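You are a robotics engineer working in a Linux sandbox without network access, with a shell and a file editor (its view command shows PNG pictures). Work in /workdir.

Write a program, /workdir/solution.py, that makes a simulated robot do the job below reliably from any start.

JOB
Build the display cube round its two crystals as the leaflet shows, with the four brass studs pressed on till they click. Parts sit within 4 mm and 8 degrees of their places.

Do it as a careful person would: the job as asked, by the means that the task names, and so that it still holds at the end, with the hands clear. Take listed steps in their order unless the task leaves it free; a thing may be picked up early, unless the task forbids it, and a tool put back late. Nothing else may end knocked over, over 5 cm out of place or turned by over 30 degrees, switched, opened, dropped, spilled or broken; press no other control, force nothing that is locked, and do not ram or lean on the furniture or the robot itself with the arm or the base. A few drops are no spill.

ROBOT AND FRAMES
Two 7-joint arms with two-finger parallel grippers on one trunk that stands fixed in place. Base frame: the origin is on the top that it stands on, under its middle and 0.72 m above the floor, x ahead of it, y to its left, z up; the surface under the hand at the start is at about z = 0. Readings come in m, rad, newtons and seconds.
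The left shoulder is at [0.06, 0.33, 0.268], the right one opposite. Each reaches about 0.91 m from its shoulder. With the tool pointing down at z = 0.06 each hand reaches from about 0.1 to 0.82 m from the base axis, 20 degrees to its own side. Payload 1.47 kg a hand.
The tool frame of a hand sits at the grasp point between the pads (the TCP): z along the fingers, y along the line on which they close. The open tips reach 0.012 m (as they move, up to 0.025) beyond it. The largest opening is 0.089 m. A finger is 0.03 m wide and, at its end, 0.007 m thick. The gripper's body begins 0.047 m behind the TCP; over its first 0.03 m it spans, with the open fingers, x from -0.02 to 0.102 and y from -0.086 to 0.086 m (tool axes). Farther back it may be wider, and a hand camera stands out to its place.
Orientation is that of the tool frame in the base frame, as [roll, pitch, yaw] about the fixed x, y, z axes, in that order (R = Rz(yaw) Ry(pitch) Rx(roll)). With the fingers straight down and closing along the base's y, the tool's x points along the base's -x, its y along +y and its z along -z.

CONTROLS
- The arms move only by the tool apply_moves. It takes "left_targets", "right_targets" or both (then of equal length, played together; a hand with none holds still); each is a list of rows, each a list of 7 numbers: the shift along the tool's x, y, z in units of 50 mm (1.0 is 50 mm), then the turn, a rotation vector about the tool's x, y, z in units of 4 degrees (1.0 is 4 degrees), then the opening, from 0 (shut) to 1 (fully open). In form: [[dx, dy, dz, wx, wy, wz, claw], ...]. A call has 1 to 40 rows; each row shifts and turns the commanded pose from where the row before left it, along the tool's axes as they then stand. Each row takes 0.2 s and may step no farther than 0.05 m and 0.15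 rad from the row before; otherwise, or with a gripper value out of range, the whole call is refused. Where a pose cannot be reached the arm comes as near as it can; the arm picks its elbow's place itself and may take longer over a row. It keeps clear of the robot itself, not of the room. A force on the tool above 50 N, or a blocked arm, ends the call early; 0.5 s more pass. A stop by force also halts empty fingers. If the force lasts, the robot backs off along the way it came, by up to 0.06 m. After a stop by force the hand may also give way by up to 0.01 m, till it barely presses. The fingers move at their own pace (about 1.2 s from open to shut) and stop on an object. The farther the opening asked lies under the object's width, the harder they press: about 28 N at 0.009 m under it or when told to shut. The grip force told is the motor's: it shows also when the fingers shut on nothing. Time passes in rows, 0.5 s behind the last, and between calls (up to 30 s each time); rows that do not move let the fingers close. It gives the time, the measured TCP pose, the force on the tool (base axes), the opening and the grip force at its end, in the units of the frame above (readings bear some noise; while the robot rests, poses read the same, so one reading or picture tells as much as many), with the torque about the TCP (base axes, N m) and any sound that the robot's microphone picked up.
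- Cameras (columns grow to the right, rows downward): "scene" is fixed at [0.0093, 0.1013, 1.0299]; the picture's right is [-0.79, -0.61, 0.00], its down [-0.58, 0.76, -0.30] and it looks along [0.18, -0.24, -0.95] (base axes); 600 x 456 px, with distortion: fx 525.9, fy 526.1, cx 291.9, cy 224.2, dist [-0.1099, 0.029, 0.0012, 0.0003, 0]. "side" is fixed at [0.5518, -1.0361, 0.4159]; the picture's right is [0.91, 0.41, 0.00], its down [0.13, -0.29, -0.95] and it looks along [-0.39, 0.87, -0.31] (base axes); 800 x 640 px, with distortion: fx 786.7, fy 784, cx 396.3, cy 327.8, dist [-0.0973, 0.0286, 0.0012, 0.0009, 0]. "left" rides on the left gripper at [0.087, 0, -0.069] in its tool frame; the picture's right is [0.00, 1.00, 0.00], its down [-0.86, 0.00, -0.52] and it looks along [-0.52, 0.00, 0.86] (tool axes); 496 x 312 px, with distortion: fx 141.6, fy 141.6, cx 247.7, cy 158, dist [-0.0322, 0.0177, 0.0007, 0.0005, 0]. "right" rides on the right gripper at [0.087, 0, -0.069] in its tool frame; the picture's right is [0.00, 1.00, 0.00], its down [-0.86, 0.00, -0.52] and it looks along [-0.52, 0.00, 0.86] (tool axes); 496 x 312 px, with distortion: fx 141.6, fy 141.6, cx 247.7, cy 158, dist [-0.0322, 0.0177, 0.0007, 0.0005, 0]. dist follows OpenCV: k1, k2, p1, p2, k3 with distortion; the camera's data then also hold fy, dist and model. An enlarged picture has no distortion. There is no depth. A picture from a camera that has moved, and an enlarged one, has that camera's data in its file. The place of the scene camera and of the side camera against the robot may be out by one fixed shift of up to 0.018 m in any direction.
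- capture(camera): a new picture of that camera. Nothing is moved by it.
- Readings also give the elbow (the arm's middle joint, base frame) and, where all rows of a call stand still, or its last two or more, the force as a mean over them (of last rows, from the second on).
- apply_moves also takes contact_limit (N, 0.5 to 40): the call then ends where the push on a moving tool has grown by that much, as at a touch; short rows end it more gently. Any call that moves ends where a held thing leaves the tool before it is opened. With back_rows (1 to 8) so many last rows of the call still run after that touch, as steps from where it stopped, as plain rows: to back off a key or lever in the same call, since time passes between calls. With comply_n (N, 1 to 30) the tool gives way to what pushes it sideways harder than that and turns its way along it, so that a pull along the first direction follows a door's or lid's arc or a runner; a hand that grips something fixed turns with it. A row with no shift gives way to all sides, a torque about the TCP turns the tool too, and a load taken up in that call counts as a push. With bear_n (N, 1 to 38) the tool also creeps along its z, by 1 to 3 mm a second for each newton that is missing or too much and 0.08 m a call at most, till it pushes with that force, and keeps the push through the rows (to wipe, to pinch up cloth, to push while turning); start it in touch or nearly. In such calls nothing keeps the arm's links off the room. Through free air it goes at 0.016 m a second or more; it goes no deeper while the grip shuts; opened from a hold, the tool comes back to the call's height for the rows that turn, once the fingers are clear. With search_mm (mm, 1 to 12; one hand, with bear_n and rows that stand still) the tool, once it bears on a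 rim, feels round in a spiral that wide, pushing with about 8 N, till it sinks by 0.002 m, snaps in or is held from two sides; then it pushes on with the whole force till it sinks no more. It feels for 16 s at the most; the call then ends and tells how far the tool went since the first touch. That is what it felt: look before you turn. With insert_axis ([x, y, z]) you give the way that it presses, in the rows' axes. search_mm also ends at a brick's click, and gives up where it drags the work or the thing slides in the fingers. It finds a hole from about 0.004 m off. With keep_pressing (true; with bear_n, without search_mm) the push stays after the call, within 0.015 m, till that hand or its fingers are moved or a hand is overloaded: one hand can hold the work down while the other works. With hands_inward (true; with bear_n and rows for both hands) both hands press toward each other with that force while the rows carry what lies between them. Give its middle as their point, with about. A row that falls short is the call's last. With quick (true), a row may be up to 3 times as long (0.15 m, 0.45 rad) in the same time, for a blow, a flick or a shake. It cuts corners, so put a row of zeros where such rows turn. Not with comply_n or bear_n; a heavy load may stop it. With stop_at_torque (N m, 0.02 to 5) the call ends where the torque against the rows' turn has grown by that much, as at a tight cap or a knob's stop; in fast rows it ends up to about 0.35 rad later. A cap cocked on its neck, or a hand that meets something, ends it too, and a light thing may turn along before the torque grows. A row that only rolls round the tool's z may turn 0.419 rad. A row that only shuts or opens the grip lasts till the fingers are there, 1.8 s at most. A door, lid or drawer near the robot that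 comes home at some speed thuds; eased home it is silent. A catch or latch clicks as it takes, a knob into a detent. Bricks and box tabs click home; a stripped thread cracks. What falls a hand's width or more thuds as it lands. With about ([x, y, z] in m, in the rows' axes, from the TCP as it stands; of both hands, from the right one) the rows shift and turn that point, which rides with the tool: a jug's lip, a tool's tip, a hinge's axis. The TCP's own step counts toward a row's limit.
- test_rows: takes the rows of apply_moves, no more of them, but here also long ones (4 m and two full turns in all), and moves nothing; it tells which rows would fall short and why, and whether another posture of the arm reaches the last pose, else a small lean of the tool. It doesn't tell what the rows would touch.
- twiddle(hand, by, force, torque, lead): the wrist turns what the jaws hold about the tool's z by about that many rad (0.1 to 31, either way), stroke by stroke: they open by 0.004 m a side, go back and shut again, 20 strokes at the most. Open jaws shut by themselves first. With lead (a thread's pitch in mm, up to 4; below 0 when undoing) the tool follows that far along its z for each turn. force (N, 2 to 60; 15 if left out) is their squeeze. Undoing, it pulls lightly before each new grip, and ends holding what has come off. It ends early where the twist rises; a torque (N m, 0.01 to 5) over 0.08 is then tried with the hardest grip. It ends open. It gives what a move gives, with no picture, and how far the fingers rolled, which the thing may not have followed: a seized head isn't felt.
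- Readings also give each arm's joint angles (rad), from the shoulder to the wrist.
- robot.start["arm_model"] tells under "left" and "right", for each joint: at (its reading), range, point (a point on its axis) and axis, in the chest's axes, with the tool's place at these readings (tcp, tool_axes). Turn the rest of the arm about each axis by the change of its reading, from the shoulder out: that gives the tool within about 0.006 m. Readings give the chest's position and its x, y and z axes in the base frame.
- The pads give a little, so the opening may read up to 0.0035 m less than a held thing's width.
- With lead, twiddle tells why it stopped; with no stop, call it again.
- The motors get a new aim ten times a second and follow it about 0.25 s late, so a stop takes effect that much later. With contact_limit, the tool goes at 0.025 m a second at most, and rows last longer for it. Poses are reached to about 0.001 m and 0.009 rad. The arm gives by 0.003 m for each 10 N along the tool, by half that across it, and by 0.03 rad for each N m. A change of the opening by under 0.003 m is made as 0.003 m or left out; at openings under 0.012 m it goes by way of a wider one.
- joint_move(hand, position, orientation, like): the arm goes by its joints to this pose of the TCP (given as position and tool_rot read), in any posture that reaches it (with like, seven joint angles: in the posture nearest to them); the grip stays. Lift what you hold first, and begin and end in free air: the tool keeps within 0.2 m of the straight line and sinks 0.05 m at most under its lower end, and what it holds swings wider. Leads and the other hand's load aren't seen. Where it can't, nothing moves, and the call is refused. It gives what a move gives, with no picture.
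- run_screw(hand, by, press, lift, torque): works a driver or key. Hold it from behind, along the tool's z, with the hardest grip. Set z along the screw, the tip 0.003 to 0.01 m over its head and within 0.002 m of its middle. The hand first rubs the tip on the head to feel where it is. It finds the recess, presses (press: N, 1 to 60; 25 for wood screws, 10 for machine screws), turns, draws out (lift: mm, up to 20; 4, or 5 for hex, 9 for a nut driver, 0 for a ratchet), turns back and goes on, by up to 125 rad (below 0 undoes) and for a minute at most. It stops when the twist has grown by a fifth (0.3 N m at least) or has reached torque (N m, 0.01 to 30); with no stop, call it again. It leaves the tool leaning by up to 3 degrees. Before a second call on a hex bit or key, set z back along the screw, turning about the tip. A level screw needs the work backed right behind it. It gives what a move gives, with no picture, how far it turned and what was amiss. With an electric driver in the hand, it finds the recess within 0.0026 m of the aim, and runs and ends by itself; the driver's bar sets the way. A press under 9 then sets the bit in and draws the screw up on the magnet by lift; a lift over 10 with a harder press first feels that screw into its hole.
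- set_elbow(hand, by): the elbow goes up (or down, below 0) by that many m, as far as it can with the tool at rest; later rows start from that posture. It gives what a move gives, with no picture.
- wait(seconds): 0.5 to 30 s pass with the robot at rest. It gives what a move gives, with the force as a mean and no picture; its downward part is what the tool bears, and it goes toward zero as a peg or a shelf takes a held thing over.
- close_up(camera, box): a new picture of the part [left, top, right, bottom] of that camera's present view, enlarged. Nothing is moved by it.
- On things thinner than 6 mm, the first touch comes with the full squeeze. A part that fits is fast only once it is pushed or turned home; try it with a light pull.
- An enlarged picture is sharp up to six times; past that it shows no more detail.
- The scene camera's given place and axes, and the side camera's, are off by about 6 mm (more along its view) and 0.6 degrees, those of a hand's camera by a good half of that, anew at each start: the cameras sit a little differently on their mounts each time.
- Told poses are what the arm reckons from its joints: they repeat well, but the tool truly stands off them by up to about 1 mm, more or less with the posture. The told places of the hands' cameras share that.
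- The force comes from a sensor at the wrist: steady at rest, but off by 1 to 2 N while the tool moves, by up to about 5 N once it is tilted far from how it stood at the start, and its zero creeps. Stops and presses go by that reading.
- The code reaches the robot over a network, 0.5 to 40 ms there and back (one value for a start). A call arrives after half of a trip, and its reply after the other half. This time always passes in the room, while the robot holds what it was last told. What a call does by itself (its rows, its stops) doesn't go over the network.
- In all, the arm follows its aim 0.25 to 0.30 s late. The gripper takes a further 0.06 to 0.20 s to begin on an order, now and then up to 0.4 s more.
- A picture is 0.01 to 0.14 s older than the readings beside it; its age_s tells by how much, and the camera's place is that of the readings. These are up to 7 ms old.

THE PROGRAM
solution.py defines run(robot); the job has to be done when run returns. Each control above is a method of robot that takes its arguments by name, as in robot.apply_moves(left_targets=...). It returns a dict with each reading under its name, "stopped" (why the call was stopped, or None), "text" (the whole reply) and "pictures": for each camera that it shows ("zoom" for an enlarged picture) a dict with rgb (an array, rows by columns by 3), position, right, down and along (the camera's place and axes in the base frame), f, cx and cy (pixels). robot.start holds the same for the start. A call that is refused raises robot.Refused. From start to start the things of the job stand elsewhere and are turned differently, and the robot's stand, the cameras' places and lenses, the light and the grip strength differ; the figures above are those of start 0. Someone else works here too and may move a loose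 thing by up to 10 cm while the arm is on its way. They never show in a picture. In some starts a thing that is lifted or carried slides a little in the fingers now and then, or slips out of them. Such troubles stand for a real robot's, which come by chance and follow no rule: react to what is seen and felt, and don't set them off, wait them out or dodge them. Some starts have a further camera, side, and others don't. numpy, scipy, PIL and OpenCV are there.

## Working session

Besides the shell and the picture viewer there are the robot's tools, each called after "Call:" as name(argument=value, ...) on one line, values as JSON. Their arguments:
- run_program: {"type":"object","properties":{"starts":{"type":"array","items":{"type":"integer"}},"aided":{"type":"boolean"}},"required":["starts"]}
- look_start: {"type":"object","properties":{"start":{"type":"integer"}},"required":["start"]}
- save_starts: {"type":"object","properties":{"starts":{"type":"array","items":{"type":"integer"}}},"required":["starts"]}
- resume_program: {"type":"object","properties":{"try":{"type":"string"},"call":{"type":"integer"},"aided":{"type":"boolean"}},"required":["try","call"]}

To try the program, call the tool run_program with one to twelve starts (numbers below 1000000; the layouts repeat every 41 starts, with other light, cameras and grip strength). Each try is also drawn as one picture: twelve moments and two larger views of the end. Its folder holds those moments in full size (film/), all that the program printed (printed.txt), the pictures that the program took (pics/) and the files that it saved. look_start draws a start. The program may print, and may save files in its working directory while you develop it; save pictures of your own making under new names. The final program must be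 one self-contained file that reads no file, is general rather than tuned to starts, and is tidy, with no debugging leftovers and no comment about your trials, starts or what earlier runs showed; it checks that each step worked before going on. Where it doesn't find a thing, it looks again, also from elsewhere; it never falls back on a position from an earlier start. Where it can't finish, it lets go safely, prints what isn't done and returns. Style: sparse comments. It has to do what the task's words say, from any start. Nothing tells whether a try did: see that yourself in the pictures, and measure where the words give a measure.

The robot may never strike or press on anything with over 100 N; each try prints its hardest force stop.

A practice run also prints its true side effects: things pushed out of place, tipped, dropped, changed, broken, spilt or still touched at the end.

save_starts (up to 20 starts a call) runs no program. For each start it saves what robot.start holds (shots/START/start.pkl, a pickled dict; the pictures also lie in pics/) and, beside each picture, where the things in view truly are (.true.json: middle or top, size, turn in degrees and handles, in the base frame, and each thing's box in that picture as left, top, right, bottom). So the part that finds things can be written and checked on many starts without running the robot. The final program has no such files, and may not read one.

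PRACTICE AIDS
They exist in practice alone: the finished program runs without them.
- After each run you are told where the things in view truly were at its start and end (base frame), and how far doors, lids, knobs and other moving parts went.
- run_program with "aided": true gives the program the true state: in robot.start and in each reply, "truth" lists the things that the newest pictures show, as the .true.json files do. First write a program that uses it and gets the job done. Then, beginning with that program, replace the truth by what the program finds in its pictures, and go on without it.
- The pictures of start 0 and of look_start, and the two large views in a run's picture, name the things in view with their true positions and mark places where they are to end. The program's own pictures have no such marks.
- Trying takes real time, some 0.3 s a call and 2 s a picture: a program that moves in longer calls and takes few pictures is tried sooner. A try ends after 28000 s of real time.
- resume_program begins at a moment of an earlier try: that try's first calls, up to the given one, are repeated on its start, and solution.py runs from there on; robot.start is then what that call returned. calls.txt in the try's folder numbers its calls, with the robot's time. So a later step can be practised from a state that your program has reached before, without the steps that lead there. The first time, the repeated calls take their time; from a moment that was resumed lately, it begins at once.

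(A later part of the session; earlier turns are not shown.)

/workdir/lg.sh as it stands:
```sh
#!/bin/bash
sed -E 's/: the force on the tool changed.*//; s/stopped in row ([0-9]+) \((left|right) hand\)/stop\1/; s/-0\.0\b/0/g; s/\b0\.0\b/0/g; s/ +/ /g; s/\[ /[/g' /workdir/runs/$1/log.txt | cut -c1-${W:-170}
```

Call:
run_program(starts=[2,20,28,9,3,7,11,16], aided=true)

```text
start 2: the program ran to its end; ended at 685 s after 423 calls; force stops 0; side effects: none; picture: runs/050_start2/film.png
truly, at the start (base frame, m): cube plinth middle [0.314, -0.094, 0.02], turned -88.0 degrees; tall crystal middle [0.444, 0.029, 0.035], turned 174.0 degrees; squat crystal middle [0.428, -0.202, 0.022], turned 88.0 degrees; mirror pane middle [0.419, 0.167, 0.066], turned -94.0 degrees; side pane middle [0.272, 0.219, 0.065], turned -94.0 degrees; side pane middle [0.266, 0.139, 0.065], turned -94.0 degrees; chrome clip middle [0.289, -0.228, 0.015], turned -150.0 degrees; chrome clip middle [0.286, -0.313, 0.015], turned -169.0 degrees; chrome clip middle [0.173, -0.099, 0.015], turned -174.0 degrees; chrome clip middle [0.268, -0.431, 0.015], turned -39.0 degrees; top pane middle [0.419, -0.372, 0.014], turned 88.0 degrees; brass stud middle [0.102, -0.06, 0.008], turned -44.0 degrees; brass stud middle [0.022, -0.217, 0.008], turned 159.0 degrees; brass stud middle [0.066, -0.12, 0.008], turned -167.0 degrees; brass stud middle [0.223, -0.249, 0.008], turned -24.0 degrees; display cube leaflet middle [0.596, -0.1, 0.133], turned -90.0 degrees
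truly, at the end (base frame, m): cube plinth middle [0.314, -0.092, 0.02], turned -88.0 degrees; tall crystal middle [0.305, -0.06, 0.053], turned 120.0 degrees; squat crystal middle [0.339, -0.043, 0.036], turned 51.0 degrees; mirror pane middle [0.419, 0.167, 0.066], turned -94.0 degrees; side pane middle [0.272, 0.219, 0.065], turned -94.0 degrees; side pane middle [0.266, 0.139, 0.065], turned -94.0 degrees; chrome clip middle [0.289, -0.228, 0.015], turned -150.0 degrees; chrome clip middle [0.286, -0.313, 0.015], turned -169.0 degrees; chrome clip middle [0.173, -0.099, 0.015], turned -174.0 degrees; chrome clip middle [0.268, -0.431, 0.015], turned -39.0 degrees; top pane middle [0.419, -0.372, 0.014], turned 88.0 degrees; brass stud middle [0.102, -0.06, 0.008], turned -44.0 degrees; brass stud middle [0.022, -0.217, 0.008], turned 159.0 degrees; brass stud middle [0.066, -0.12, 0.008], turned -167.0 degrees; brass stud middle [0.223, -0.249, 0.008], turned -24.0 degrees
stopped: no hand can take the squat crystal
not done: squat crystal

start 20: the program ran to its end; ended at 286 s after 211 calls; force stops 0; side effects: none; picture: runs/050_start20/film.png
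truly, at the start (base frame, m): cube plinth middle [0.334, -0.09, 0.02], turned -93.0 degrees; tall crystal middle [0.223, -0.116, 0.035], turned 14.0 degrees; squat crystal middle [0.448, -0.16, 0.022], turned -132.0 degrees; mirror pane middle [0.317, 0.163, 0.066], turned -90.0 degrees; side pane middle [0.166, 0.203, 0.065], turned -90.0 degrees; side pane middle [0.167, 0.123, 0.065], turned -90.0 degrees; chrome clip middle [0.178, -0.261, 0.015], turned -37.0 degrees; chrome clip middle [0.219, -0.433, 0.015], turned -74.0 degrees; chrome clip middle [0.201, -0.325, 0.015], turned -46.0 degrees; chrome clip middle [0.504, -0.42, 0.015], turned -60.0 degrees; top pane middle [0.346, -0.316, 0.014], turned 17.0 degrees; brass stud middle [0.162, -0.41, 0.008], turned 16.0 degrees; brass stud middle [0.186, -0.37, 0.008], turned -78.0 degrees; brass stud middle [0.182, -0.084, 0.008], turned -90.0 degrees; brass stud middle [0.361, -0.505, 0.008], turned -67.0 degrees; short branch middle [0.232, -0.868, 0.037], turned 90.0 degrees
truly, at the end (base frame, m): cube plinth middle [0.334, -0.09, 0.02], turned -93.0 degrees; tall crystal middle [0.327, -0.059, 0.053], turned 42.0 degrees; squat crystal middle [0.324, -0.121, 0.04], turned -17.0 degrees; mirror pane middle [0.317, 0.163, 0.066], turned -90.0 degrees; side pane middle [0.166, 0.203, 0.065], turned -90.0 degrees; side pane middle [0.167, 0.123, 0.065], turned -90.0 degrees; chrome clip middle [0.178, -0.261, 0.015], turned -37.0 degrees; chrome clip middle [0.219, -0.433, 0.015], turned -74.0 degrees; chrome clip middle [0.201, -0.325, 0.015], turned -46.0 degrees; chrome clip middle [0.504, -0.42, 0.015], turned -60.0 degrees; top pane middle [0.346, -0.316, 0.014], turned 17.0 degrees; brass stud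 middle [0.162, -0.41, 0.008], turned 16.0 degrees; brass stud middle [0.186, -0.37, 0.008], turned -78.0 degrees; brass stud middle [0.182, -0.084, 0.008], turned -90.0 degrees; brass stud middle [0.361, -0.505, 0.008], turned -67.0 degrees
the cube is built

start 28: the program ran to its end; ended at 700 s after 461 calls; force stops 0; side effects: none; picture: runs/050_start28/film.png
truly, at the start (base frame, m): cube plinth middle [0.184, 0.062, 0.02], turned -67.0 degrees; tall crystal middle [0.452, 0.155, 0.035], turned 146.0 degrees; squat crystal middle [0.328, 0.143, 0.022], turned 63.0 degrees; mirror pane middle [0.414, 0.351, 0.066], turned -110.0 degrees; side pane middle [0.287, 0.44, 0.065], turned -110.0 degrees; side pane middle [0.259, 0.365, 0.065], turned -110.0 degrees; chrome clip middle [0.367, 0.07, 0.015], turned 11.0 degrees; chrome clip middle [0.186, -0.099, 0.015], turned 73.0 degrees; chrome clip middle [0.265, -0.206, 0.015], turned -103.0 degrees; chrome clip middle [0.171, -0.203, 0.015], turned 5.0 degrees; top pane middle [0.394, -0.235, 0.014], turned -78.0 degrees; brass stud middle [0.366, -0.042, 0.008], turned -32.0 degrees; brass stud middle [0.116, -0.182, 0.008], turned -87.0 degrees; brass stud middle [0.422, 0.102, 0.008], turned -44.0 degrees; brass stud middle [0.255, -0.145, 0.008], turned -139.0 degrees; display cube leaflet middle [0.596, 0.1, 0.133], turned -90.0 degrees
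truly, at the end (base frame, m): cube plinth middle [0.184, 0.062, 0.02], turned -67.0 degrees; tall crystal middle [0.164, 0.088, 0.053], turned -112.0 degrees; squat crystal middle [0.188, 0.031, 0.04], turned -112.0 degrees; mirror pane middle [0.414, 0.351, 0.066], turned -110.0 degrees; side pane middle [0.287, 0.44, 0.065], turned -110.0 degrees; side pane middle [0.259, 0.365, 0.065], turned -110.0 degrees; chrome clip middle [0.367, 0.07, 0.015], turned 11.0 degrees; chrome clip middle [0.186, -0.099, 0.015], turned 73.0 degrees; chrome clip middle [0.265, -0.206, 0.015], turned -103.0 degrees; chrome clip middle [0.171, -0.203, 0.015], turned 5.0 degrees; top pane middle [0.394, -0.235, 0.014], turned -78.0 degrees; brass stud middle [0.366, -0.042, 0.008], turned -32.0 degrees; brass stud middle [0.116, -0.182, 0.008], turned -87.0 degrees; brass stud middle [0.422, 0.102, 0.008], turned -44.0 degrees; brass stud middle [0.255, -0.145, 0.008], turned -139.0 degrees; short branch middle [0.232, -0.668, 0.037], turned 90.0 degrees
the cube is built

start 9: the program ran to its end; ended at 637 s after 414 calls; force stops 0; side effects: none; picture: runs/050_start9/film.png
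truly, at the start (base frame, m): cube plinth middle [0.238, 0.017, 0.02], turned -95.0 degrees; tall crystal middle [0.308, -0.18, 0.035], turned -137.0 degrees; squat crystal middle [0.44, -0.045, 0.022], turned -58.0 degrees; mirror pane middle [0.364, 0.263, 0.066], turned -102.0 degrees; side pane middle [0.225, 0.332, 0.065], turned -102.0 degrees; side pane middle [0.209, 0.254, 0.065], turned -102.0 degrees; chrome clip middle [0.355, -0.063, 0.015], turned 43.0 degrees; chrome clip middle [0.432, -0.218, 0.015], turned -113.0 degrees; chrome clip middle [0.189, -0.116, 0.015], turned 51.0 degrees; chrome clip middle [0.345, -0.106, 0.015], turned 134.0 degrees; top pane middle [0.312, -0.339, 0.014], turned -68.0 degrees; brass stud middle [0.428, -0.113, 0.008], turned -49.0 degrees; brass stud middle [0.199, -0.376, 0.008], turned -76.0 degrees; brass stud middle [0.353, 0.025, 0.008], turned -156.0 degrees; brass stud middle [0.452, 0.014, 0.008], turned 49.0 degrees; display cube leaflet middle [0.587, -0.013, 0.133], turned -89.0 degrees
truly, at the end (base frame, m): cube plinth middle [0.238, 0.017, 0.02], turned -95.0 degrees; tall crystal middle [0.232, 0.048, 0.053], turned 159.0 degrees; squat crystal middle [0.226, -0.013, 0.04], turned -50.0 degrees; mirror pane middle [0.364, 0.263, 0.066], turned -102.0 degrees; side pane middle [0.225, 0.332, 0.065], turned -102.0 degrees; side pane middle [0.209, 0.254, 0.065], turned -102.0 degrees; chrome clip middle [0.355, -0.063, 0.015], turned 43.0 degrees; chrome clip middle [0.432, -0.218, 0.015], turned -113.0 degrees; chrome clip middle [0.189, -0.116, 0.015], turned 51.0 degrees; chrome clip middle [0.345, -0.106, 0.015], turned 134.0 degrees; top pane middle [0.312, -0.339, 0.014], turned -68.0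 degrees; brass stud middle [0.428, -0.113, 0.008], turned -49.0 degrees; brass stud middle [0.199, -0.376, 0.008], turned -76.0 degrees; brass stud middle [0.353, 0.025, 0.008], turned -156.0 degrees; brass stud middle [0.452, 0.014, 0.008], turned 49.0 degrees; short branch middle [0.232, -0.768, 0.037], turned 90.0 degrees
the cube is built

start 3: the program ran to its end; ended at 1218 s after 657 calls; force stops 0; side effects: none; picture: runs/050_start3/film.png
truly, at the start (base frame, m): cube plinth middle [0.341, 0.237, 0.02], turned -92.0 degrees; tall crystal middle [0.454, 0.252, 0.035], turned -127.0 degrees; squat crystal middle [0.46, 0.403, 0.022], turned -169.0 degrees; mirror pane middle [0.355, 0.514, 0.066], turned -76.0 degrees; side pane middle [0.2, 0.517, 0.065], turned -76.0 degrees; side pane middle [0.219, 0.439, 0.065], turned -76.0 degrees; chrome clip middle [0.22, 0.236, 0.015], turned -114.0 degrees; chrome clip middle [0.387, -0.211, 0.015], turned -85.0 degrees; chrome clip middle [0.242, 0.024, 0.015], turned 18.0 degrees; chrome clip middle [0.245, -0.108, 0.015], turned 27.0 degrees; top pane middle [0.375, 0.012, 0.014], turned 76.0 degrees; brass stud middle [0.195, 0.317, 0.008], turned -159.0 degrees; brass stud middle [0.217, -0.041, 0.008], turned 168.0 degrees; brass stud middle [0.236, 0.072, 0.008], turned -24.0 degrees; brass stud middle [0.05, 0.059, 0.008], turned 111.0 degrees; pane holder middle [0.258, 0.49, 0.014], turned -76.0 degrees
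truly, at the end (base frame, m): cube plinth middle [0.34, 0.237, 0.02], turned -92.0 degrees; tall crystal middle [0.333, 0.268, 0.053], turned 104.0 degrees; squat crystal middle [0.358, 0.252, 0.036], turned -53.0 degrees; mirror pane middle [0.355, 0.514, 0.066], turned -76.0 degrees; side pane middle [0.2, 0.517, 0.065], turned -76.0 degrees; side pane middle [0.219, 0.439, 0.065], turned -76.0 degrees; chrome clip middle [0.22, 0.236, 0.015], turned -114.0 degrees; chrome clip middle [0.387, -0.211, 0.015], turned -85.0 degrees; chrome clip middle [0.242, 0.024, 0.015], turned 18.0 degrees; chrome clip middle [0.245, -0.108, 0.015], turned 27.0 degrees; top pane middle [0.375, 0.012, 0.014], turned 76.0 degrees; brass stud middle [0.195, 0.317, 0.008], turned -159.0 degrees; brass stud middle [0.217, -0.041, 0.008], turned 168.0 degrees; brass stud middle [0.236, 0.072, 0.008], turned -24.0 degrees; brass stud middle [0.05, 0.059, 0.008], turned 111.0 degrees; short branch middle [0.232, -0.652, 0.037], turned -90.0 degrees
stopped: the squat crystal doesn't get to its place
not done: squat crystal

start 7: the program ran to its end; ended at 481 s after 327 calls; force stops 0; side effects: none; picture: runs/050_start7/film.png
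truly, at the start (base frame, m): cube plinth middle [0.312, 0.1, 0.02], turned -90.0 degrees; tall crystal middle [0.147, 0.071, 0.035], turned -155.0 degrees; squat crystal middle [0.423, 0.169, 0.022], turned 66.0 degrees; mirror pane middle [0.376, 0.339, 0.066], turned -112.0 degrees; side pane middle [0.251, 0.431, 0.065], turned -112.0 degrees; side pane middle [0.222, 0.357, 0.065], turned -112.0 degrees; chrome clip middle [0.177, -0.148, 0.015], turned 85.0 degrees; chrome clip middle [0.441, 0.068, 0.015], turned -131.0 degrees; chrome clip middle [0.184, -0.081, 0.015], turned 68.0 degrees; chrome clip middle [0.281, -0.245, 0.015], turned -179.0 degrees; top pane middle [0.414, -0.159, 0.014], turned -91.0 degrees; brass stud middle [0.311, -0.037, 0.008], turned -76.0 degrees; brass stud middle [0.11, -0.03, 0.008], turned 8.0 degrees; brass stud middle [0.16, -0.271, 0.008], turned 144.0 degrees; brass stud middle [0.254, -0.198, 0.008], turned 40.0 degrees; display cube leaflet middle [0.596, 0.1, 0.133], turned -90.0 degrees
truly, at the end (base frame, m): cube plinth middle [0.312, 0.1, 0.02], turned -90.0 degrees; tall crystal middle [0.304, 0.13, 0.053], turned 136.0 degrees; squat crystal middle [0.304, 0.068, 0.04], turned 75.0 degrees; mirror pane middle [0.376, 0.339, 0.066], turned -112.0 degrees; side pane middle [0.251, 0.431, 0.065], turned -112.0 degrees; side pane middle [0.222, 0.357, 0.065], turned -112.0 degrees; chrome clip middle [0.177, -0.148, 0.015], turned 85.0 degrees; chrome clip middle [0.441, 0.068, 0.015], turned -131.0 degrees; chrome clip middle [0.184, -0.081, 0.015], turned 68.0 degrees; chrome clip middle [0.281, -0.245, 0.015], turned -179.0 degrees; top pane middle [0.414, -0.159, 0.014], turned -91.0 degrees; brass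 stud middle [0.311, -0.037, 0.008], turned -76.0 degrees; brass stud middle [0.11, -0.03, 0.008], turned 8.0 degrees; brass stud middle [0.16, -0.271, 0.008], turned 144.0 degrees; brass stud middle [0.254, -0.198, 0.008], turned 40.0 degrees; short branch middle [0.232, -0.668, 0.037], turned 90.0 degrees
the cube is built

start 11: the program ran to its end; ended at 571 s after 409 calls; force stops 0; side effects: none; picture: runs/050_start11/film.png
truly, at the start (base frame, m): cube plinth middle [0.316, 0.22, 0.02], turned -95.0 degrees; tall crystal middle [0.376, 0.062, 0.035], turned -18.0 degrees; squat crystal middle [0.536, 0.454, 0.022], turned -94.0 degrees; mirror pane middle [0.421, 0.496, 0.066], turned -92.0 degrees; side pane middle [0.273, 0.542, 0.065], turned -92.0 degrees; side pane middle [0.27, 0.462, 0.065], turned -92.0 degrees; chrome clip middle [0.074, 0.124, 0.015], turned -86.0 degrees; chrome clip middle [0.138, 0.202, 0.015], turned 155.0 degrees; chrome clip middle [0.46, 0.079, 0.015], turned -118.0 degrees; chrome clip middle [0.185, 0.06, 0.015], turned 94.0 degrees; top pane middle [0.376, -0.08, 0.014], turned -79.0 degrees; brass stud middle [0.151, 0.144, 0.008], turned 69.0 degrees; brass stud middle [0.194, 0.253, 0.008], turned -132.0 degrees; brass stud middle [0.0, 0.097, 0.008], turned 178.0 degrees; brass stud middle [0.06, -0.08, 0.008], turned -100.0 degrees; display cube leaflet middle [0.596, 0.2, 0.133], turned -90.0 degrees
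truly, at the end (base frame, m): cube plinth middle [0.316, 0.22, 0.02], turned -95.0 degrees; tall crystal middle [0.311, 0.25, 0.053], turned 37.0 degrees; squat crystal middle [0.305, 0.19, 0.04], turned 89.0 degrees; mirror pane middle [0.421, 0.496, 0.066], turned -92.0 degrees; side pane middle [0.273, 0.542, 0.065], turned -92.0 degrees; side pane middle [0.27, 0.462, 0.065], turned -92.0 degrees; chrome clip middle [0.074, 0.124, 0.015], turned -86.0 degrees; chrome clip middle [0.138, 0.202, 0.015], turned 155.0 degrees; chrome clip middle [0.46, 0.079, 0.015], turned -118.0 degrees; chrome clip middle [0.185, 0.06, 0.015], turned 94.0 degrees; top pane middle [0.376, -0.08, 0.014], turned -79.0 degrees; brass stud middle [0.151, 0.144, 0.008], turned 69.0 degrees; brass stud middle [0.194, 0.253, 0.008], turned -132.0 degrees; brass stud middle [0.0, 0.097, 0.008], turned 178.0 degrees; brass stud middle [0.06, -0.08, 0.008], turned -100.0 degrees; short branch middle [0.232, -0.652, 0.037], turned -90.0 degrees
the cube is built

start 16: the program ran to its end; ended at 440 s after 315 calls; force stops 0; side effects: none; picture: runs/050_start16/film.png
truly, at the start (base frame, m): cube plinth middle [0.302, 0.052, 0.02], turned -89.0 degrees; tall crystal middle [0.312, 0.229, 0.035], turned -99.0 degrees; squat crystal middle [0.123, 0.117, 0.022], turned -157.0 degrees; mirror pane middle [0.412, 0.414, 0.066], turned -79.0 degrees; side pane middle [0.257, 0.423, 0.065], turned -79.0 degrees; side pane middle [0.273, 0.345, 0.065], turned -79.0 degrees; chrome clip middle [0.229, 0.231, 0.015], turned 179.0 degrees; chrome clip middle [0.423, -0.025, 0.015], turned -143.0 degrees; chrome clip middle [0.174, -0.1, 0.015], turned 159.0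 degrees; chrome clip middle [0.239, -0.181, 0.015], turned -55.0 degrees; top pane middle [0.492, -0.199, 0.014], turned -6.0 degrees; brass stud middle [0.446, -0.071, 0.008], turned 75.0 degrees; brass stud middle [0.165, -0.246, 0.008], turned 39.0 degrees; brass stud middle [0.185, 0.113, 0.008], turned -35.0 degrees; brass stud middle [0.136, 0.018, 0.008], turned 71.0 degrees; pane holder middle [0.314, 0.394, 0.014], turned -79.0 degrees
truly, at the end (base frame, m): cube plinth middle [0.302, 0.052, 0.02], turned -89.0 degrees; tall crystal middle [0.293, 0.082, 0.053], turned -63.0 degrees; squat crystal middle [0.295, 0.02, 0.04], turned -73.0 degrees; mirror pane middle [0.412, 0.414, 0.066], turned -79.0 degrees; side pane middle [0.257, 0.423, 0.065], turned -79.0 degrees; side pane middle [0.273, 0.345, 0.065], turned -79.0 degrees; chrome clip middle [0.229, 0.231, 0.015], turned 179.0 degrees; chrome clip middle [0.423, -0.025, 0.015], turned -143.0 degrees; chrome clip middle [0.174, -0.1, 0.015], turned 159.0 degrees; chrome clip middle [0.239, -0.181, 0.015], turned -55.0 degrees; top pane middle [0.492, -0.199, 0.014], turned -6.0 degrees; brass stud middle [0.446, -0.071, 0.008], turned 75.0 degrees; brass stud middle [0.165, -0.246, 0.008], turned 39.0 degrees; brass stud middle [0.185, 0.113, 0.008], turned -35.0 degrees; brass stud middle [0.136, 0.018, 0.008], turned 71.0 degrees; short branch middle [0.232, -0.668, 0.037], turned 90.0 degrees
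the cube is built
```

```bash
cd /workdir; for s in 2 3; do echo == $s; W=140 ./lg.sh 050_start$s | grep -E "INJECT|DROPPED|TROUBLE|TRUTH|examine|shove|MISSED|felt|^pick| gap|sight" | sed -E 's/ \[\([0-9]+, .*\)\]//; s/\(array\(.*//; s/ crystal//; s/ 0.016 / /' | awk '{if ($0!=p) print; p=$0}' | head -62; done; for s in 20 28 9 7 11 16; do echo == $s;  W=110 ./lg.sh 050_start$s | grep -E "INJECT|DROPPED|TROUBLE|shove|^pick| gap" | sed -E 's/ crystal//; s/ 0.016 / /' | grep -A1 -E "0.009|0.02[0-9]+ (True|False)|0.03[0-9]+ (True|False)|shove|TROUBLE" | grep -v "^--" | cut -c1-90; done
```

```text
== 2
pick tall 0 right 0 0.0285 False 0.016 [] 61.6
 sight tall [445.7 28.9 0 | 0 0 0] off [1.3 -3.0 0 | 0 0 0] 0.42 0.68 TRUE[-1.7 0.1 0. ] t0
 gap 0.0284 [-0.4 0.2 0.4] [0.4 0 0.3 | 0 0.1 -0.1] None
INJECT late [0.22 -0.64 -0.32]
 DROPPED tall [302.4 -63.8 150.0 | -179.9 -0.3 90.8] None
 TRUTH tall [((0.311, -0.061, 0.055), 14)]
 examine tall [302.8 -62.6 21.9 | -14.0 -3.4 -88.9] TRUE[0.
 examine tall [309.2 -61.6 17.7 | 5.0 3.3 79.2] TRUE[-1.2 1
pick tall 0 right 0 0.0285 False 0.016 [] 121.8
 sight tall [302.8 -63.3 19.9 | 12.0 5.6 79.6] off [-3.0 6.2 1.5 | 7.0 2.4 0.1] 0.3 0.95 TRUE[0.3 -0.1 1.1] t14
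pick tall 0 right 0 0.0285 False 0.016 [] 130.8
 sight tall [302.6 -62.7 18.8 | 12.2 4.2 79.3] off [0.7 0.1 -1.0 | 0.2 -1.5 0] 0.69 0.8 TRUE[0.6 -0. 2.2] t14
 gap 0.0279 [0. 0. -0.1] [-0.5 0.3 0.1 | -0.2 -0.1 -0.1] None
pick squat 0 right 0 0.0375 0.013 False [] 158.7
 sight squat [429.4 -202.3 0 | 0 0 0] off [-2.2 -0.4 0 | 0 0 0] 0.71 0.9 TRUE[-1.4 0.3 0.5] t0
 gap 0.0376 [-0.3 0. 0.4] [0.1 0 -0.4 | 0 -0.1 0.1] None
INJECT late [-0.14 -0.54 0.87]
 DROPPED squat [304.7 -121.3 177.0 | 180.0 0.4 90.5] None
 TRUTH squat [((0.318, -0.089, 0.036), 75)]
 examine squat [302.2 -118.3 18.0 | 0 0 -74.7] TRUE[-24.1 23. -4.1] t75
 examine squat [316.0 -91.2 18.0 | 0 0 43.7] TRUE[3. 0.2 -1.5] t75
shove squat left [316.0 -91.2 18.0 | 0 0 43.7] [252.1 -98.3 46.1 | 180.0 -54.4 10.0] [306.3 -98.3 46.1 | 180.0 -54.4 10.0]
 shoved [302.7 -98.6 46.0 | -179.9 -54.6 10.0] [1.5 -1.7 0.9] None
 TRUTH squat [((0.346, -0.078, 0.036), 75)]
 examine squat [345.5 -81.2 18.0 | 0 0 77.4] TRUE[3.2 0.2 -1.5] t75
pick squat 73 right -0.5 0.0376 0.0235 True 0.009 relay [None] 262.5
 sight squat [346.5 -81.2 18.5 | 0 -0.4 79.8] off [0.2 -1.0 0.5 | 0 -0.4 2.4] 0.7 0.81 TRUE[3.1 1.1 -2.1] t75
 gap 0.0464 [-1.1 -0.6 2.3] [-1.7 -0.7 -3.2 | 0.2 0.3 -0.1] stop4
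 TRUTH squat [((0.346, -0.078, 0.036), 75)]
 examine squat [346.3 -81.5 18.5 | 0 -0.4 77.4] TRUE[3.5 1. -2.1] t75
pick squat 73 right 0.8 0.0376 0.022555473772329096 False relay [None] 301.2
 sight squat [345.6 -81.4 19.6 | 0 -0.4 76.4] off [0 0.7 1.0 | 0 -0.1 -1.0] 0.69 0.7 TRUE[3.5 0.4 -3.1] t75
 gap 0 [-0.1 0. -0.2] [0 -0.5 -0.3 | 0 0 0] None
 TRUTH squat [((0.344, -0.067, 0.036), 75)]
 examine squat [345.3 -71.1 19.6 | -0.1 -0.4 89.5] TRUE[4.2 1.4 -3.2] 
pick squat 73 right 0.95 0.0376 0.022555473772329096 False relay [None] 331.5
 sight squat [344.6 -71.6 20.4 | -0.1 0.6 90.6] off [-0.5 0.7 0.8 | 0 1.0 1.0] 0.69 0.79 TRUE[4.5 0.5 -3.9] t75
 gap 0 [-0.5 0. -0.2] [-0.5 -0.5 -0.5 | -0.2 -0.2 0] None
 TRUTH squat [((0.343, -0.064, 0.036), 75)]
 examine squat [344.5 -68.1 20.3 | -0.1 0.6 88.3] TRUE[3.9 1.5 -3.8] t75
pick squat 73 right 1.1 0.0376 0.0235 False 0.009 relay [None] 365.5
 sight squat [341.7 -67.9 22.4 | -0.1 1.1 85.9] off [0.2 2.7 2.0 | 0 0.5 -2.4] 0.62 0.72 TRUE[3.7 -1. -5.8] t75
 gap 0 [-0.1 -0.2 -0.2] [0.2 0.3 0.4 | 0 0 0.1] None
 TRUTH squat [((0.343, -0.064, 0.036), 75)]
 examine squat [344.3 -68.5 22.4 | -0.1 1.1 85.7] TRUE[4.1 1.6 -5.8] t7
pick squat 73 right -0.65 0.0376 0.022555473772329096 True 0.007 relay [None] 417.9
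 sight squat [344.1 -65.2 19.7 | -0.2 -3.2 85.8] off [3.4 0.4 -2.6 | -0.1 -4.4 0] 0.26 0.62 TRUE[2. 1.1 -3.3] t75
pick squat 73 right 1.1 0.0376 0.022555473772329096 False relay [None] 430.3
 sight squat [343.3 -67.8 20.9 | -0.2 -1.3 86.0] off [-2.6 0.6 1.3 | 0 1.9 0.3] 0.64 0.72 TRUE[4.1 0.5 -4.5] t75
 gap 0 [-0.2 0. -0.2] [-0.3 0.4 0 | -0.1 0.2 0.1] None
 TRUTH squat [((0.343, -0.064, 0.036), 75)]
 examine squat [344.6 -67.6 20.9 | -0.2 -1.3 86.4] TRUE[3.8 1.8 -4.5] 
pick squat 73 right -0.65 0.0376 0.022555473772329096 True 0.007 relay [None] 462.9
 sight squat [343.9 -65.0 20.2 | -0.2 -3.1 85.8] off [2.5 0.9 -0.7 | 0 -1.8 -0.6] 0.38 0.6 TRUE[1.8 0.9 -3.8] t75
 gap 0.0444 [-0.8 0.5 1.9] [-6.4 -3.7 -9.6 | -0.1 -0.1 0.2] stop4
 TRUTH squat [((0.343, -0.064, 0.036), 75)]
 examine squat [344.6 -67.0 20.1 | -0.4 -3.1 88.6] TRUE[3.9 1.6 -3.8] t75
shove squat left [344.6 -67.0 20.1 | -0.4 -3.1 88.6] [344.6 -119.2 47.4 | 180.0 0 180.0] [344.6 -65.0 47.4 | 180.0 0 180.0]
 shoved [344.6 -77.8 47.2 | 180.0 -0.1 -179.9] [0.4 -0.3 0.9] stop13
 TRUTH squat [((0.336, -0.041, 0.037), 87)]
 examine squat [335.7 -39.7 20.1 | -0.7 -12.2 92.6] TRUE[2.3 -0.4 -2.7
 examine squat [336.8 -44.3 18.0 | 0 0 91.8] TRUE[3.4 0.7 0.2] t87
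== 3
pick tall 0 right 0 0.0285 False 0.016 [] 90.5
 sight tall [456.0 252.0 0 | 0 0 0] off [1.7 0.4 0 | 0 0 0] 0.42 0.57 TRUE[-2. -0. 0.] t0
 gap 0.0284 [-0.1 -0.1 0.2] [0.5 -0.1 -0.2 | 0.1 0.1 -0.2] None
INJECT late [0.97 -0.59 0.69]
 DROPPED tall [330.2 260.2 175.9 | 179.8 -0.1 87.7] None
 TRUTH tall [((0.367, 0.267, 0.032), 96)]
 examine tall [356.8 276.2 18.0 | 0 0 -43.1] TRUE[13.7 0.2 
 examine tall [366.7 268.2 18.0 | 0 0 127.8] TRUE[-1.1 0.5 
pick tall 96 right 0 0.0288 0.017070246981460764 False relay [None] 161.7
 sight tall [367.4 268.5 20.1 | 0 0.2 126.0] off [-0.2 -0.8 2.1 | 0 0.2 -1.8] 0.66 0.65 TRUE[-1. 1.2 -3. ] t96
 gap 0.0248 [-0.1 -1.1 2.8] [0 -0.5 -0.8 | 0.3 0 0.1] None
 DROPPED tall [359.8 263.1 90.2 | -159.7 -0.1 -54.1] stop3: the held thing left the tool; the commanded pose is now the measured one
 TRUTH tall [((0.371, 0.272, 0.033), 87)]
 examine tall [371.0 273.4 19.6 | 0 -0.6 123.6] TRUE[-1. 0.
pick tall 86 right 0 0.0288 0.01777151426180394 False relay [None] 197.4
 sight tall [370.7 274.1 20.4 | 0 -0.5 122.7] off [0.7 -0.2 0.8 | 0 0.1 -0.9] 0.62 0.59 TRUE[-1.8 0.9 -1.9] t87
 gap 0.0244 [-0.6 -2.7 1.4] [0.6 0.3 -0.1 | 0.1 0.1 0.1] None
 DROPPED tall [168.3 142.1 50.3 | -159.9 0 90.2] None
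 TRUTH tall [((0.114, 0.136, 0.015), 87)]
 examine tall [153.7 124.1 0 | 0 0 177.7] TRUE[40.2 -10.3 0
 examine tall [114.5 136.2 0 | 0 0 -83.7] TRUE[0.2 -0.5 0.5]
pick tall 86 left 0.33 0.0288 0.0015 False relay [np.float64(1.08)] 279.9
 sight tall [115.3 135.3 0 | 0 0 -82.6] off [1.0 0.7 0 | 0 0 1.1] 0.63 0.82 TRUE[-0.9 -1.2 0.5] t87
 gap 0.028 [0.5 -0.1 0.4] [0.4 0.5 0.7 | -0.1 0.1 0] None
 TRUTH tall [((0.157, 0.149, 0.015), 87)]
 examine tall [158.0 148.3 0 | 0 0 -94.9] TRUE[-0.6 -1.1 0.
pick tall 86 left 0.33 0.0288 0.0015 False relay [np.float64(1.08)] 340.1
 sight tall [157.6 147.8 0 | 0 0 -95.4] off [0.6 -0.4 0 | 0 0 -0.5] 0.64 0.76 TRUE[-1.2 -0.7 0.5] t87
 gap 0.0276 [0.7 -0.2 0.2] [0.3 0.3 0.6 | 0.2 0 0] None
 TRUTH tall [((0.158, 0.158, 0.015), 87)]
 examine tall [158.5 156.8 0 | 0 0 -89.4] TRUE[-1.2 -0.5 0.
pick tall 86 right 0.33 0.0288 0.0015 False relay [np.float64(1.08)] 391.0
 sight tall [158.3 156.4 0 | 0 0 -90.5] off [0.4 -0.2 0 | 0 0 -1.1] 0.63 0.76 TRUE[-1.6 -0.3 0.5] t87
 gap 0.0276 [0.5 -0.3 0.6] [-0.2 0.3 0.5 | -0.2 -0.1 0] None
 DROPPED tall [155.5 139.9 52.1 | -179.8 -61.8 -0.2] None
 TRUTH tall [((0.186, 0.138, 0.014), 87)]
 examine tall [179.9 138.3 0.7 | 0 -3.2 -0.8] TRUE[6.8 -0.2 -
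 examine tall [185.9 138.6 0 | 0 0 178.0] TRUE[-0.2 0.6 -0.
pick tall 86 left -0.42 0.0288 0.0015 False relay [np.float64(1.08)] 486.6
 sight tall [185.4 138.7 0 | 0 0 177.7] off [0.4 0 0 | 0 0 -0.3] 0.6 0.59 TRUE[-0.6 0.6 -0.5] t87
 gap 0.0276 [0.8 0.8 0.1] [-0.2 -0.4 0.1 | 0.1 0.1 0.1] None
 TRUTH tall [((0.158, 0.152, 0.035), 0)]
 examine tall [158.8 152.9 0 | 0 0 0] TRUE[-0.8 -0.9 -0. ] 
pick tall 0 right 0.2 0.0285 False 0.016 [] 550.1
 sight tall [158.7 152.5 0 | 0 0 0] off [-0.2 -0.4 0 | 0 0 0] 0.56 0.65 TRUE[-0.7 -0.5 -0. ] t0
 gap 0.0276 [0.2 -0.5 0.6] [-0.3 0.1 0.5 | 0.1 -0.1 0] None
pick squat 0 left -0.2 0.0375 0.013 False [] 601.3
 sight squat [459.6 402.4 0 | 0 0 0] off [-3.8 -0.7 0 | 0 0 0] 0.65 0.71 TRUE[0.4 0.6 0.5] t0
 gap 0.0372 [1. 1. -0.6] [0 0.3 -0.4 | -0.2 0.1 0] None
INJECT late [-0.99 0.93 0.63]
 DROPPED squat [346.0 211.9 174.0 | 179.9 11.5 -92.1] None
 TRUTH squat [((0.36, 0.251, 0.037), 90)]
 examine squat [333.3 220.2 18.0 | 0 0 -92.1] TRUE[-31.8 25.6 -2.3] t90
 examine squat [365.8 253.8 18.0 | 0 0 -144.0] TRUE[6.4 -1.1 0.2] t90
pick squat 90 left -0.65 0.0376 0.0235 True relay [None] 663.0
 sight squat [364.2 253.1 18.4 | 0 -1.2 -142.6] off [1.7 -0.4 0.4 | 0 -1.2 1.4] 0.61 0.59 TRUE[5. -0.8 -0.3] t90
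 gap 0.054 [1.5 1.9 -0.8] [-2.9 0.4 -5.0 | -0.1 0.2 0.2] stop4
 TRUTH squat [((0.36, 0.251, 0.037), 90)]
 examine squat [365.1 253.7 19.8 | 0 -1.6 -143.3] TRUE[6.2 -0.9 -1.8] 
pick squat 90 left -0.5 0.0376 0.021800000000000003 True relay [None] 698.7
 sight squat [365.0 253.6 19.1 | 0 -0.9 -142.8] off [0.2 0 -0.7 | 0 0.7 0.4] 0.72 0.64 TRUE[5.8 -1. -1. ] t90
 gap 0.054 [2.1 1.7 0. ] [-7.4 -3.7 -12.6 | -0.3 0 0] stop4
== 20
pick tall 0 left 0 0.0285 False 0.016 [] 60.9
 gap 0.0275 [0.2 -0.5 -0.3] [-0.1 0.6 0.2 | 0 -0.1 -0.2] None
pick tall 0 left 0 0.0285 False 0.016 [] 106.2
 gap 0.0275 [0.3 -0.3 0.3] [-0.2 0.2 0.1 | -0.2 0 -0.3] None
pick squat 73 left -0.42 0.0376 0.0015 False 0.009 relay [np.float64(0.8540903539558606)] 
 gap 0.0367 [0.8 -0.3 0.4] [0.4 0.1 -0.2 | 0 -0.2 -0.1] None
== 28
pick tall 0 right 0 0.0285 False 0.016 [] 65.4
 gap 0.0279 [0. 0.3 0.1] [0 0.2 -0.5 | 0 -0.3 -0.1] None
pick tall 96 left 0 0.0288 0.017070246981460764 False relay [None] 338.7
 gap 0.0276 [-0.1 -0.6 0.2] [0.1 0.2 0 | 0 -0.1 0.2] None
pick tall 86 left -0.42 0.0288 0.0015 False 0.009 relay [np.float64(1.08)] 391.5
 gap 0.0276 [-0.4 0.4 3.5] [-0.9 -0.3 -1.5 | 0 0 -0.2] None
pick tall 0 right 0 0.0285 False 0.016 [] 446.5
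 gap 0.0276 [-0.3 0.1 0.2] [-0.4 -0.1 -0.4 | 0.1 0.1 0.2] None
pick squat 73 left -0.42 0.0376 0.0015 False 0.009 relay [np.float64(0.8540903539558606)] 
 gap 0.0363 [-0.3 0.9 4.1] [-0.3 0 -0.7 | 0 -0.1 0] None
== 9
pick tall 0 left 0 0.0285 False 0.016 [] 61.2
 gap 0.0276 [0.1 0.1 0.4] [0 0.3 0.5 | 0 -0.1 0.1] None
pick tall 96 right 0 0.0288 0.009 False relay [None] 124.9
 gap 0.028 [-1.1 1.2 -0.3] [0.2 -0.3 0.2 | 0 0 0.1] None
pick tall 0 left 0 0.0285 False 0.016 [] 247.7
pick tall 0 left 0 0.0285 False 0.016 [] 263.7
 gap 0.0276 [0. -0.1 -0.1] [-0.1 0.3 -0.1 | 0.1 -0.1 0] None
shove squat left [69.4 -31.6 0 | 0 0 74.4] [39.4 -74.0 30.5 | 180.0 -37.2 150.0] [113.1 -0
 shoved [110.0 -3.5 29.9 | 179.9 -37.0 150.0] [0.5 0.2 0. ] None
pick squat 73 right 0.35 0.0376 0.022555473772329096 False relay [None] 458.8
 gap 0.0336 [-0.2 -0.4 -0.5] [-0.1 0 -0.2 | 0.2 0 -0.1] None
== 7
pick tall 0 right 0 0.0285 False 0.016 [] 81.2
 gap 0.0284 [0. 0.6 0.6] [0 -0.1 -0.3 | -0.1 0.2 -0.1] None
pick tall 96 right 0 0.0288 0.017070246981460764 False relay [None] 141.0
 gap 0.0275 [0. 0.3 0.4] [0.5 0.1 -0.4 | 0.1 0.1 0] None
pick tall 0 left 0 0.0285 False 0.016 [] 249.7
 gap 0.0275 [-0.1 -0.1 0.4] [-0.3 0 0 | 0.2 0 0.1] None
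pick squat 73 left 0 0.0376 0.022555473772329096 False relay [None] 332.4
 gap 0.0357 [0. 0.2 -0.1] [0.4 0 -0.4 | 0 0.1 0.2] None
== 11
pick tall 0 right 0 0.0285 False 0.016 [] 118.9
 gap 0.0279 [0.3 -0.1 0.4] [0.2 0.2 -0.1 | -0.1 0 -0.1] None
pick tall 96 right 0.8 0.0288 0.017070246981460764 False relay [None] 185.5
 gap 0.0253 [-2.2 -1. -0.3] [0 -0.4 -0.7 | 0.2 -0.1 0.1] None
pick tall 0 left -0.2 0.0285 False 0.016 [] 320.6
 gap 0.0279 [-1.2 -0.2 0.1] [0.2 0.3 0.7 | -0.1 -0.1 0.1] None
== 16
pick tall 0 right 0 0.0285 False 0.016 [] 79.6
 gap 0.0285 [0.3 0.1 0. ] [0 -0.1 -0.4 | -0.2 0.1 0] None
pick tall 86 right -0.42 0.0288 0.0015 False 0.009 relay [np.float64(1.08)] 136.7
 gap 0.0279 [-1.3 0.4 -0.3] [-0.3 -0.2 0.1 | -0.1 -0.2 -0.1] None
pick tall 0 left 0 0.0285 False 0.016 [] 186.1
 gap 0.0285 [0.1 0.2 0.3] [0.2 -0.5 -0.3 | 0 -0.1 0] None
pick squat 73 right 0 0.0376 0.022555473772329096 False relay [None] 282.2
 gap 0.0353 [1. 0.1 -0.1] [0.5 -0.4 0.2 | -0.2 -0.1 0] None
pick squat 73 left -0.42 0.0376 0.0015 False 0.009 relay [np.float64(0.8540903539558606)] 
 gap 0.0363 [-0.7 0.2 -0.6] [0.3 0 0.2 | 0 0.3 0.2] None
```

```bash
cd /workdir && ls && cat build.sh final.sh && wc -l src/* && cat src/dbg.py
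```

```text
big.py
big2.py
build.sh
carve.pkl
dev.py
ed.py
ev.sh
ex.py
ex2.py
ex3.py
ex4.py
fb.py
final.sh
final_a.py
final_b.py
fr.py
hp.py
ld.py
ld2.py
lg.sh
lib.py
lint.py
lk.py
ly.py
ly10.py
ly11.py
ly12.py
ly2.py
ly3.py
ly4.py
ly5.py
ly6.py
ly7.py
ly8.py
ly9.py
mc.py
mc1.txt
meas.py
mos.py
moved.py
ms.py
o_base.txt
o_even.txt
o_new.txt
o_odd.txt
o_syn.txt
off.py
off2.py
pics
pr.py
pr2.py
pr3.py
pr4.py
pr5.py
rf.py
rf2.py
rk.py
runs
sh1.py
sh2.py
shots
slides.py
sm.py
sm2.py
solution.py
src
src_bak1
src_bak2
src_bak3
src_bak4
src_bak5
src_bak6
start0
syn.py
syn2.py
syn3.py
syn4.py
syn5.py
syn6.py
tt.py
v1.py
w11.py
w17.py
w17b.py
w35.py
why.py
#!/bin/bash
cd /workdir; cat src/a_kin.py src/dbg.py $(LC_ALL=C ls src/[b-k]*_*.py) "$@" > solution.py; cp solution.py lib.py
#!/bin/bash
cd /workdir; cat src/a_kin.py $(LC_ALL=C ls src/[b-k]*_*.py) | grep -v '# DEBUG$' > ${1:-solution.py}
   204 src/a_kin.py
   237 src/b_plan.py
   169 src/c_arm.py
   277 src/d_view.py
    52 src/dbg.py
   191 src/e_parts.py
   256 src/f_world.py
   223 src/g_see.py
   110 src/h_move.py
   325 src/hh_find.py
   567 src/i_job.py
   275 src/old_job.txt
    33 src/old_stub.py
    49 src/t1.py
    22 src/t10.py
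    22 src/t11.py
    18 src/t2.py
    44 src/t3.py
    21 src/t4.py
     7 src/t5.py
    16 src/t6.py
    29 src/t7.py
    29 src/t8.py
    34 src/t9.py
    25 src/thead.py
  3235 total

np.set_printoptions(precision=4,suppress=True,linewidth=170)  # DEBUG
def log(*a):  # DEBUG
    with open('log.txt','a') as f: print(*a,file=f)  # DEBUG
TRUTH=[[]]  # DEBUG
class Spy:  # DEBUG
    def __init__(s,robot): s.robot=robot; s.note(robot.start)  # DEBUG
    def note(s,r):  # DEBUG
        th=r.get('truth',[]); th=[t for v in th.values() for t in v] if isinstance(th,dict) else th  # DEBUG
        TRUTH[0]=th+[dict(o,old=1) for o in TRUTH[0] if not any(t['name']==o['name'] and norm(vec(*t['centre'])-o['centre'])<.012 for t in th)][:40]; return r  # DEBUG
    def __getattr__(s,n): return getattr(s.robot,n)  # DEBUG
    def close_up(s,**k): return s.note(s.robot.close_up(**k))  # DEBUG
    def capture(s,**k): return s.note(s.robot.capture(**k))  # DEBUG
def tell(robot,name):  # DEBUG
    th=[t for c in ('scene','left','right') for t in robot.capture(camera=c).get('truth',[]) if t['name']==TN.get(name,name)]  # DEBUG
    log('  TRUTH',name,sorted({(tuple(t['centre']),t['tilt']) for t in th}))  # DEBUG
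TN={'plinth':'cube plinth','mirror':'mirror pane','clip':'chrome clip','stud':'brass stud','rack':'pane holder'}  # DEBUG
def terr(kind,pose):  # DEBUG
    c=put(pose,[0,0,kind.height/2 if kind.name!='plinth' else .02]); T=[t for t in TRUTH[0] if t['name']==TN.get(kind.name,kind.name)]  # DEBUG
    if not T: return ''  # DEBUG
    t=min(T,key=lambda t:norm(t['centre']-c)); return '%s%s t%d'%('OLD' if 'old' in t else 'TRUE',np.round((t['centre']-c)@pose[:3,:3]*1e3,1),t['tilt'])  # DEBUG
def mm(T): return '[%.1f %.1f %.1f | %.1f %.1f %.1f]'%(*(T[:3,3]*1e3),*np.degrees(Rotation.from_matrix(T[:3,:3]).as_euler('xyz')))  # DEBUG
SNAP=[0]  # DEBUG
MISHAP={}  # DEBUG
LATE={'tall crystal':1,'squat crystal':1}  # DEBUG
CUT=2  # DEBUG
def mishap2(job,arm,place):  # DEBUG
    if LATE.get(place.kind.name,0)>0:  # DEBUG
        LATE[place.kind.name]-=1; r=DOOM[1].uniform(-1,1,3)  # DEBUG
        arm.glide(arm.load.tool_at(place,.06+.025*r[2],(.009*r[0],.003+.011*r[1])),contact_limit=6)  # DEBUG
        log('INJECT late',r.round(2)); arm.grip(arm.gap+.008); arm.glide(moved(arm.aim,.04*UP)); arm.grip(0); job.confirm_hold(arm)  # DEBUG
DOOM=[None,None]  # DEBUG
def doom(robot,place):  # DEBUG
    DOOM[1]=DOOM[1] or np.random.default_rng(int(robot.start['pictures']['scene']['rgb'].sum())+len(MISHAP)); r=DOOM[1].uniform(size=3); p,lift=MISHAP.get(place.kind.name,(0,0))  # DEBUG
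    DOOM[0]=None if r[0]>p else 0 if r[1]<lift else .15+.85*r[2]  # DEBUG
def mishap(job,arm,path):  # DEBUG
    if arm.load and arm.load.part.kind is not LYING and DOOM[0] is not None and (DOOM[0]==0)==(path is None):  # DEBUG
        f,DOOM[0]=DOOM[0],None  # DEBUG
        if path: u=f*(len(path)-1); k=int(u); arm.swing(path[:k+1]+[path[k]+(u-k)*(path[k+1]-path[k])],job.space(arm,.006))  # DEBUG
        else: arm.glide(moved(arm.aim,.025*UP*(not arm.load.part.kind.upright_pane)))  # DEBUG
        log('INJECT',round(f,2)); arm.grip(arm.gap+.006); arm.grip(0); job.confirm_hold(arm)  # DEBUG
def snap(name,view,*items):  # DEBUG
    import pickle  # DEBUG
    im=view.rgb[...,::-1].copy()  # DEBUG
    for shape,pose in items:  # DEBUG
        for p in shape.shown(view,pose)[1]: cv2.circle(im,tuple(int(x) for x in p*16),10,(0,0,255),-1,cv2.LINE_AA,4)  # DEBUG
    SNAP[0]+=1; cv2.putText(im,'%d %s'%(SNAP[0],name),(4,14),0,.5,(0,255,255),1); cv2.imwrite('s%03d_%s.jpg'%(SNAP[0],name.replace(' ','_')),im)  # DEBUG
    d={k:v for k,v in view.__dict__.items() if k not in('cache','arm')}; d['mount']=view.arm.mount.copy() if view.arm else None; d['hand']=view.arm.name if view.arm else None; d['poses']=[p for _,p in items]  # DEBUG
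    pickle.dump(d,open('s%03d.pkl'%SNAP[0],'wb'))  # DEBUG
def keep(name,looks):  # DEBUG
    import pickle  # DEBUG
    pickle.dump([({k:v for k,v in l.view.__dict__.items() if k not in('cache','arm')},l.view.arm and l.view.arm.name,l.table) for l in looks],open(name+'.pkl','wb'))  # DEBUG
```

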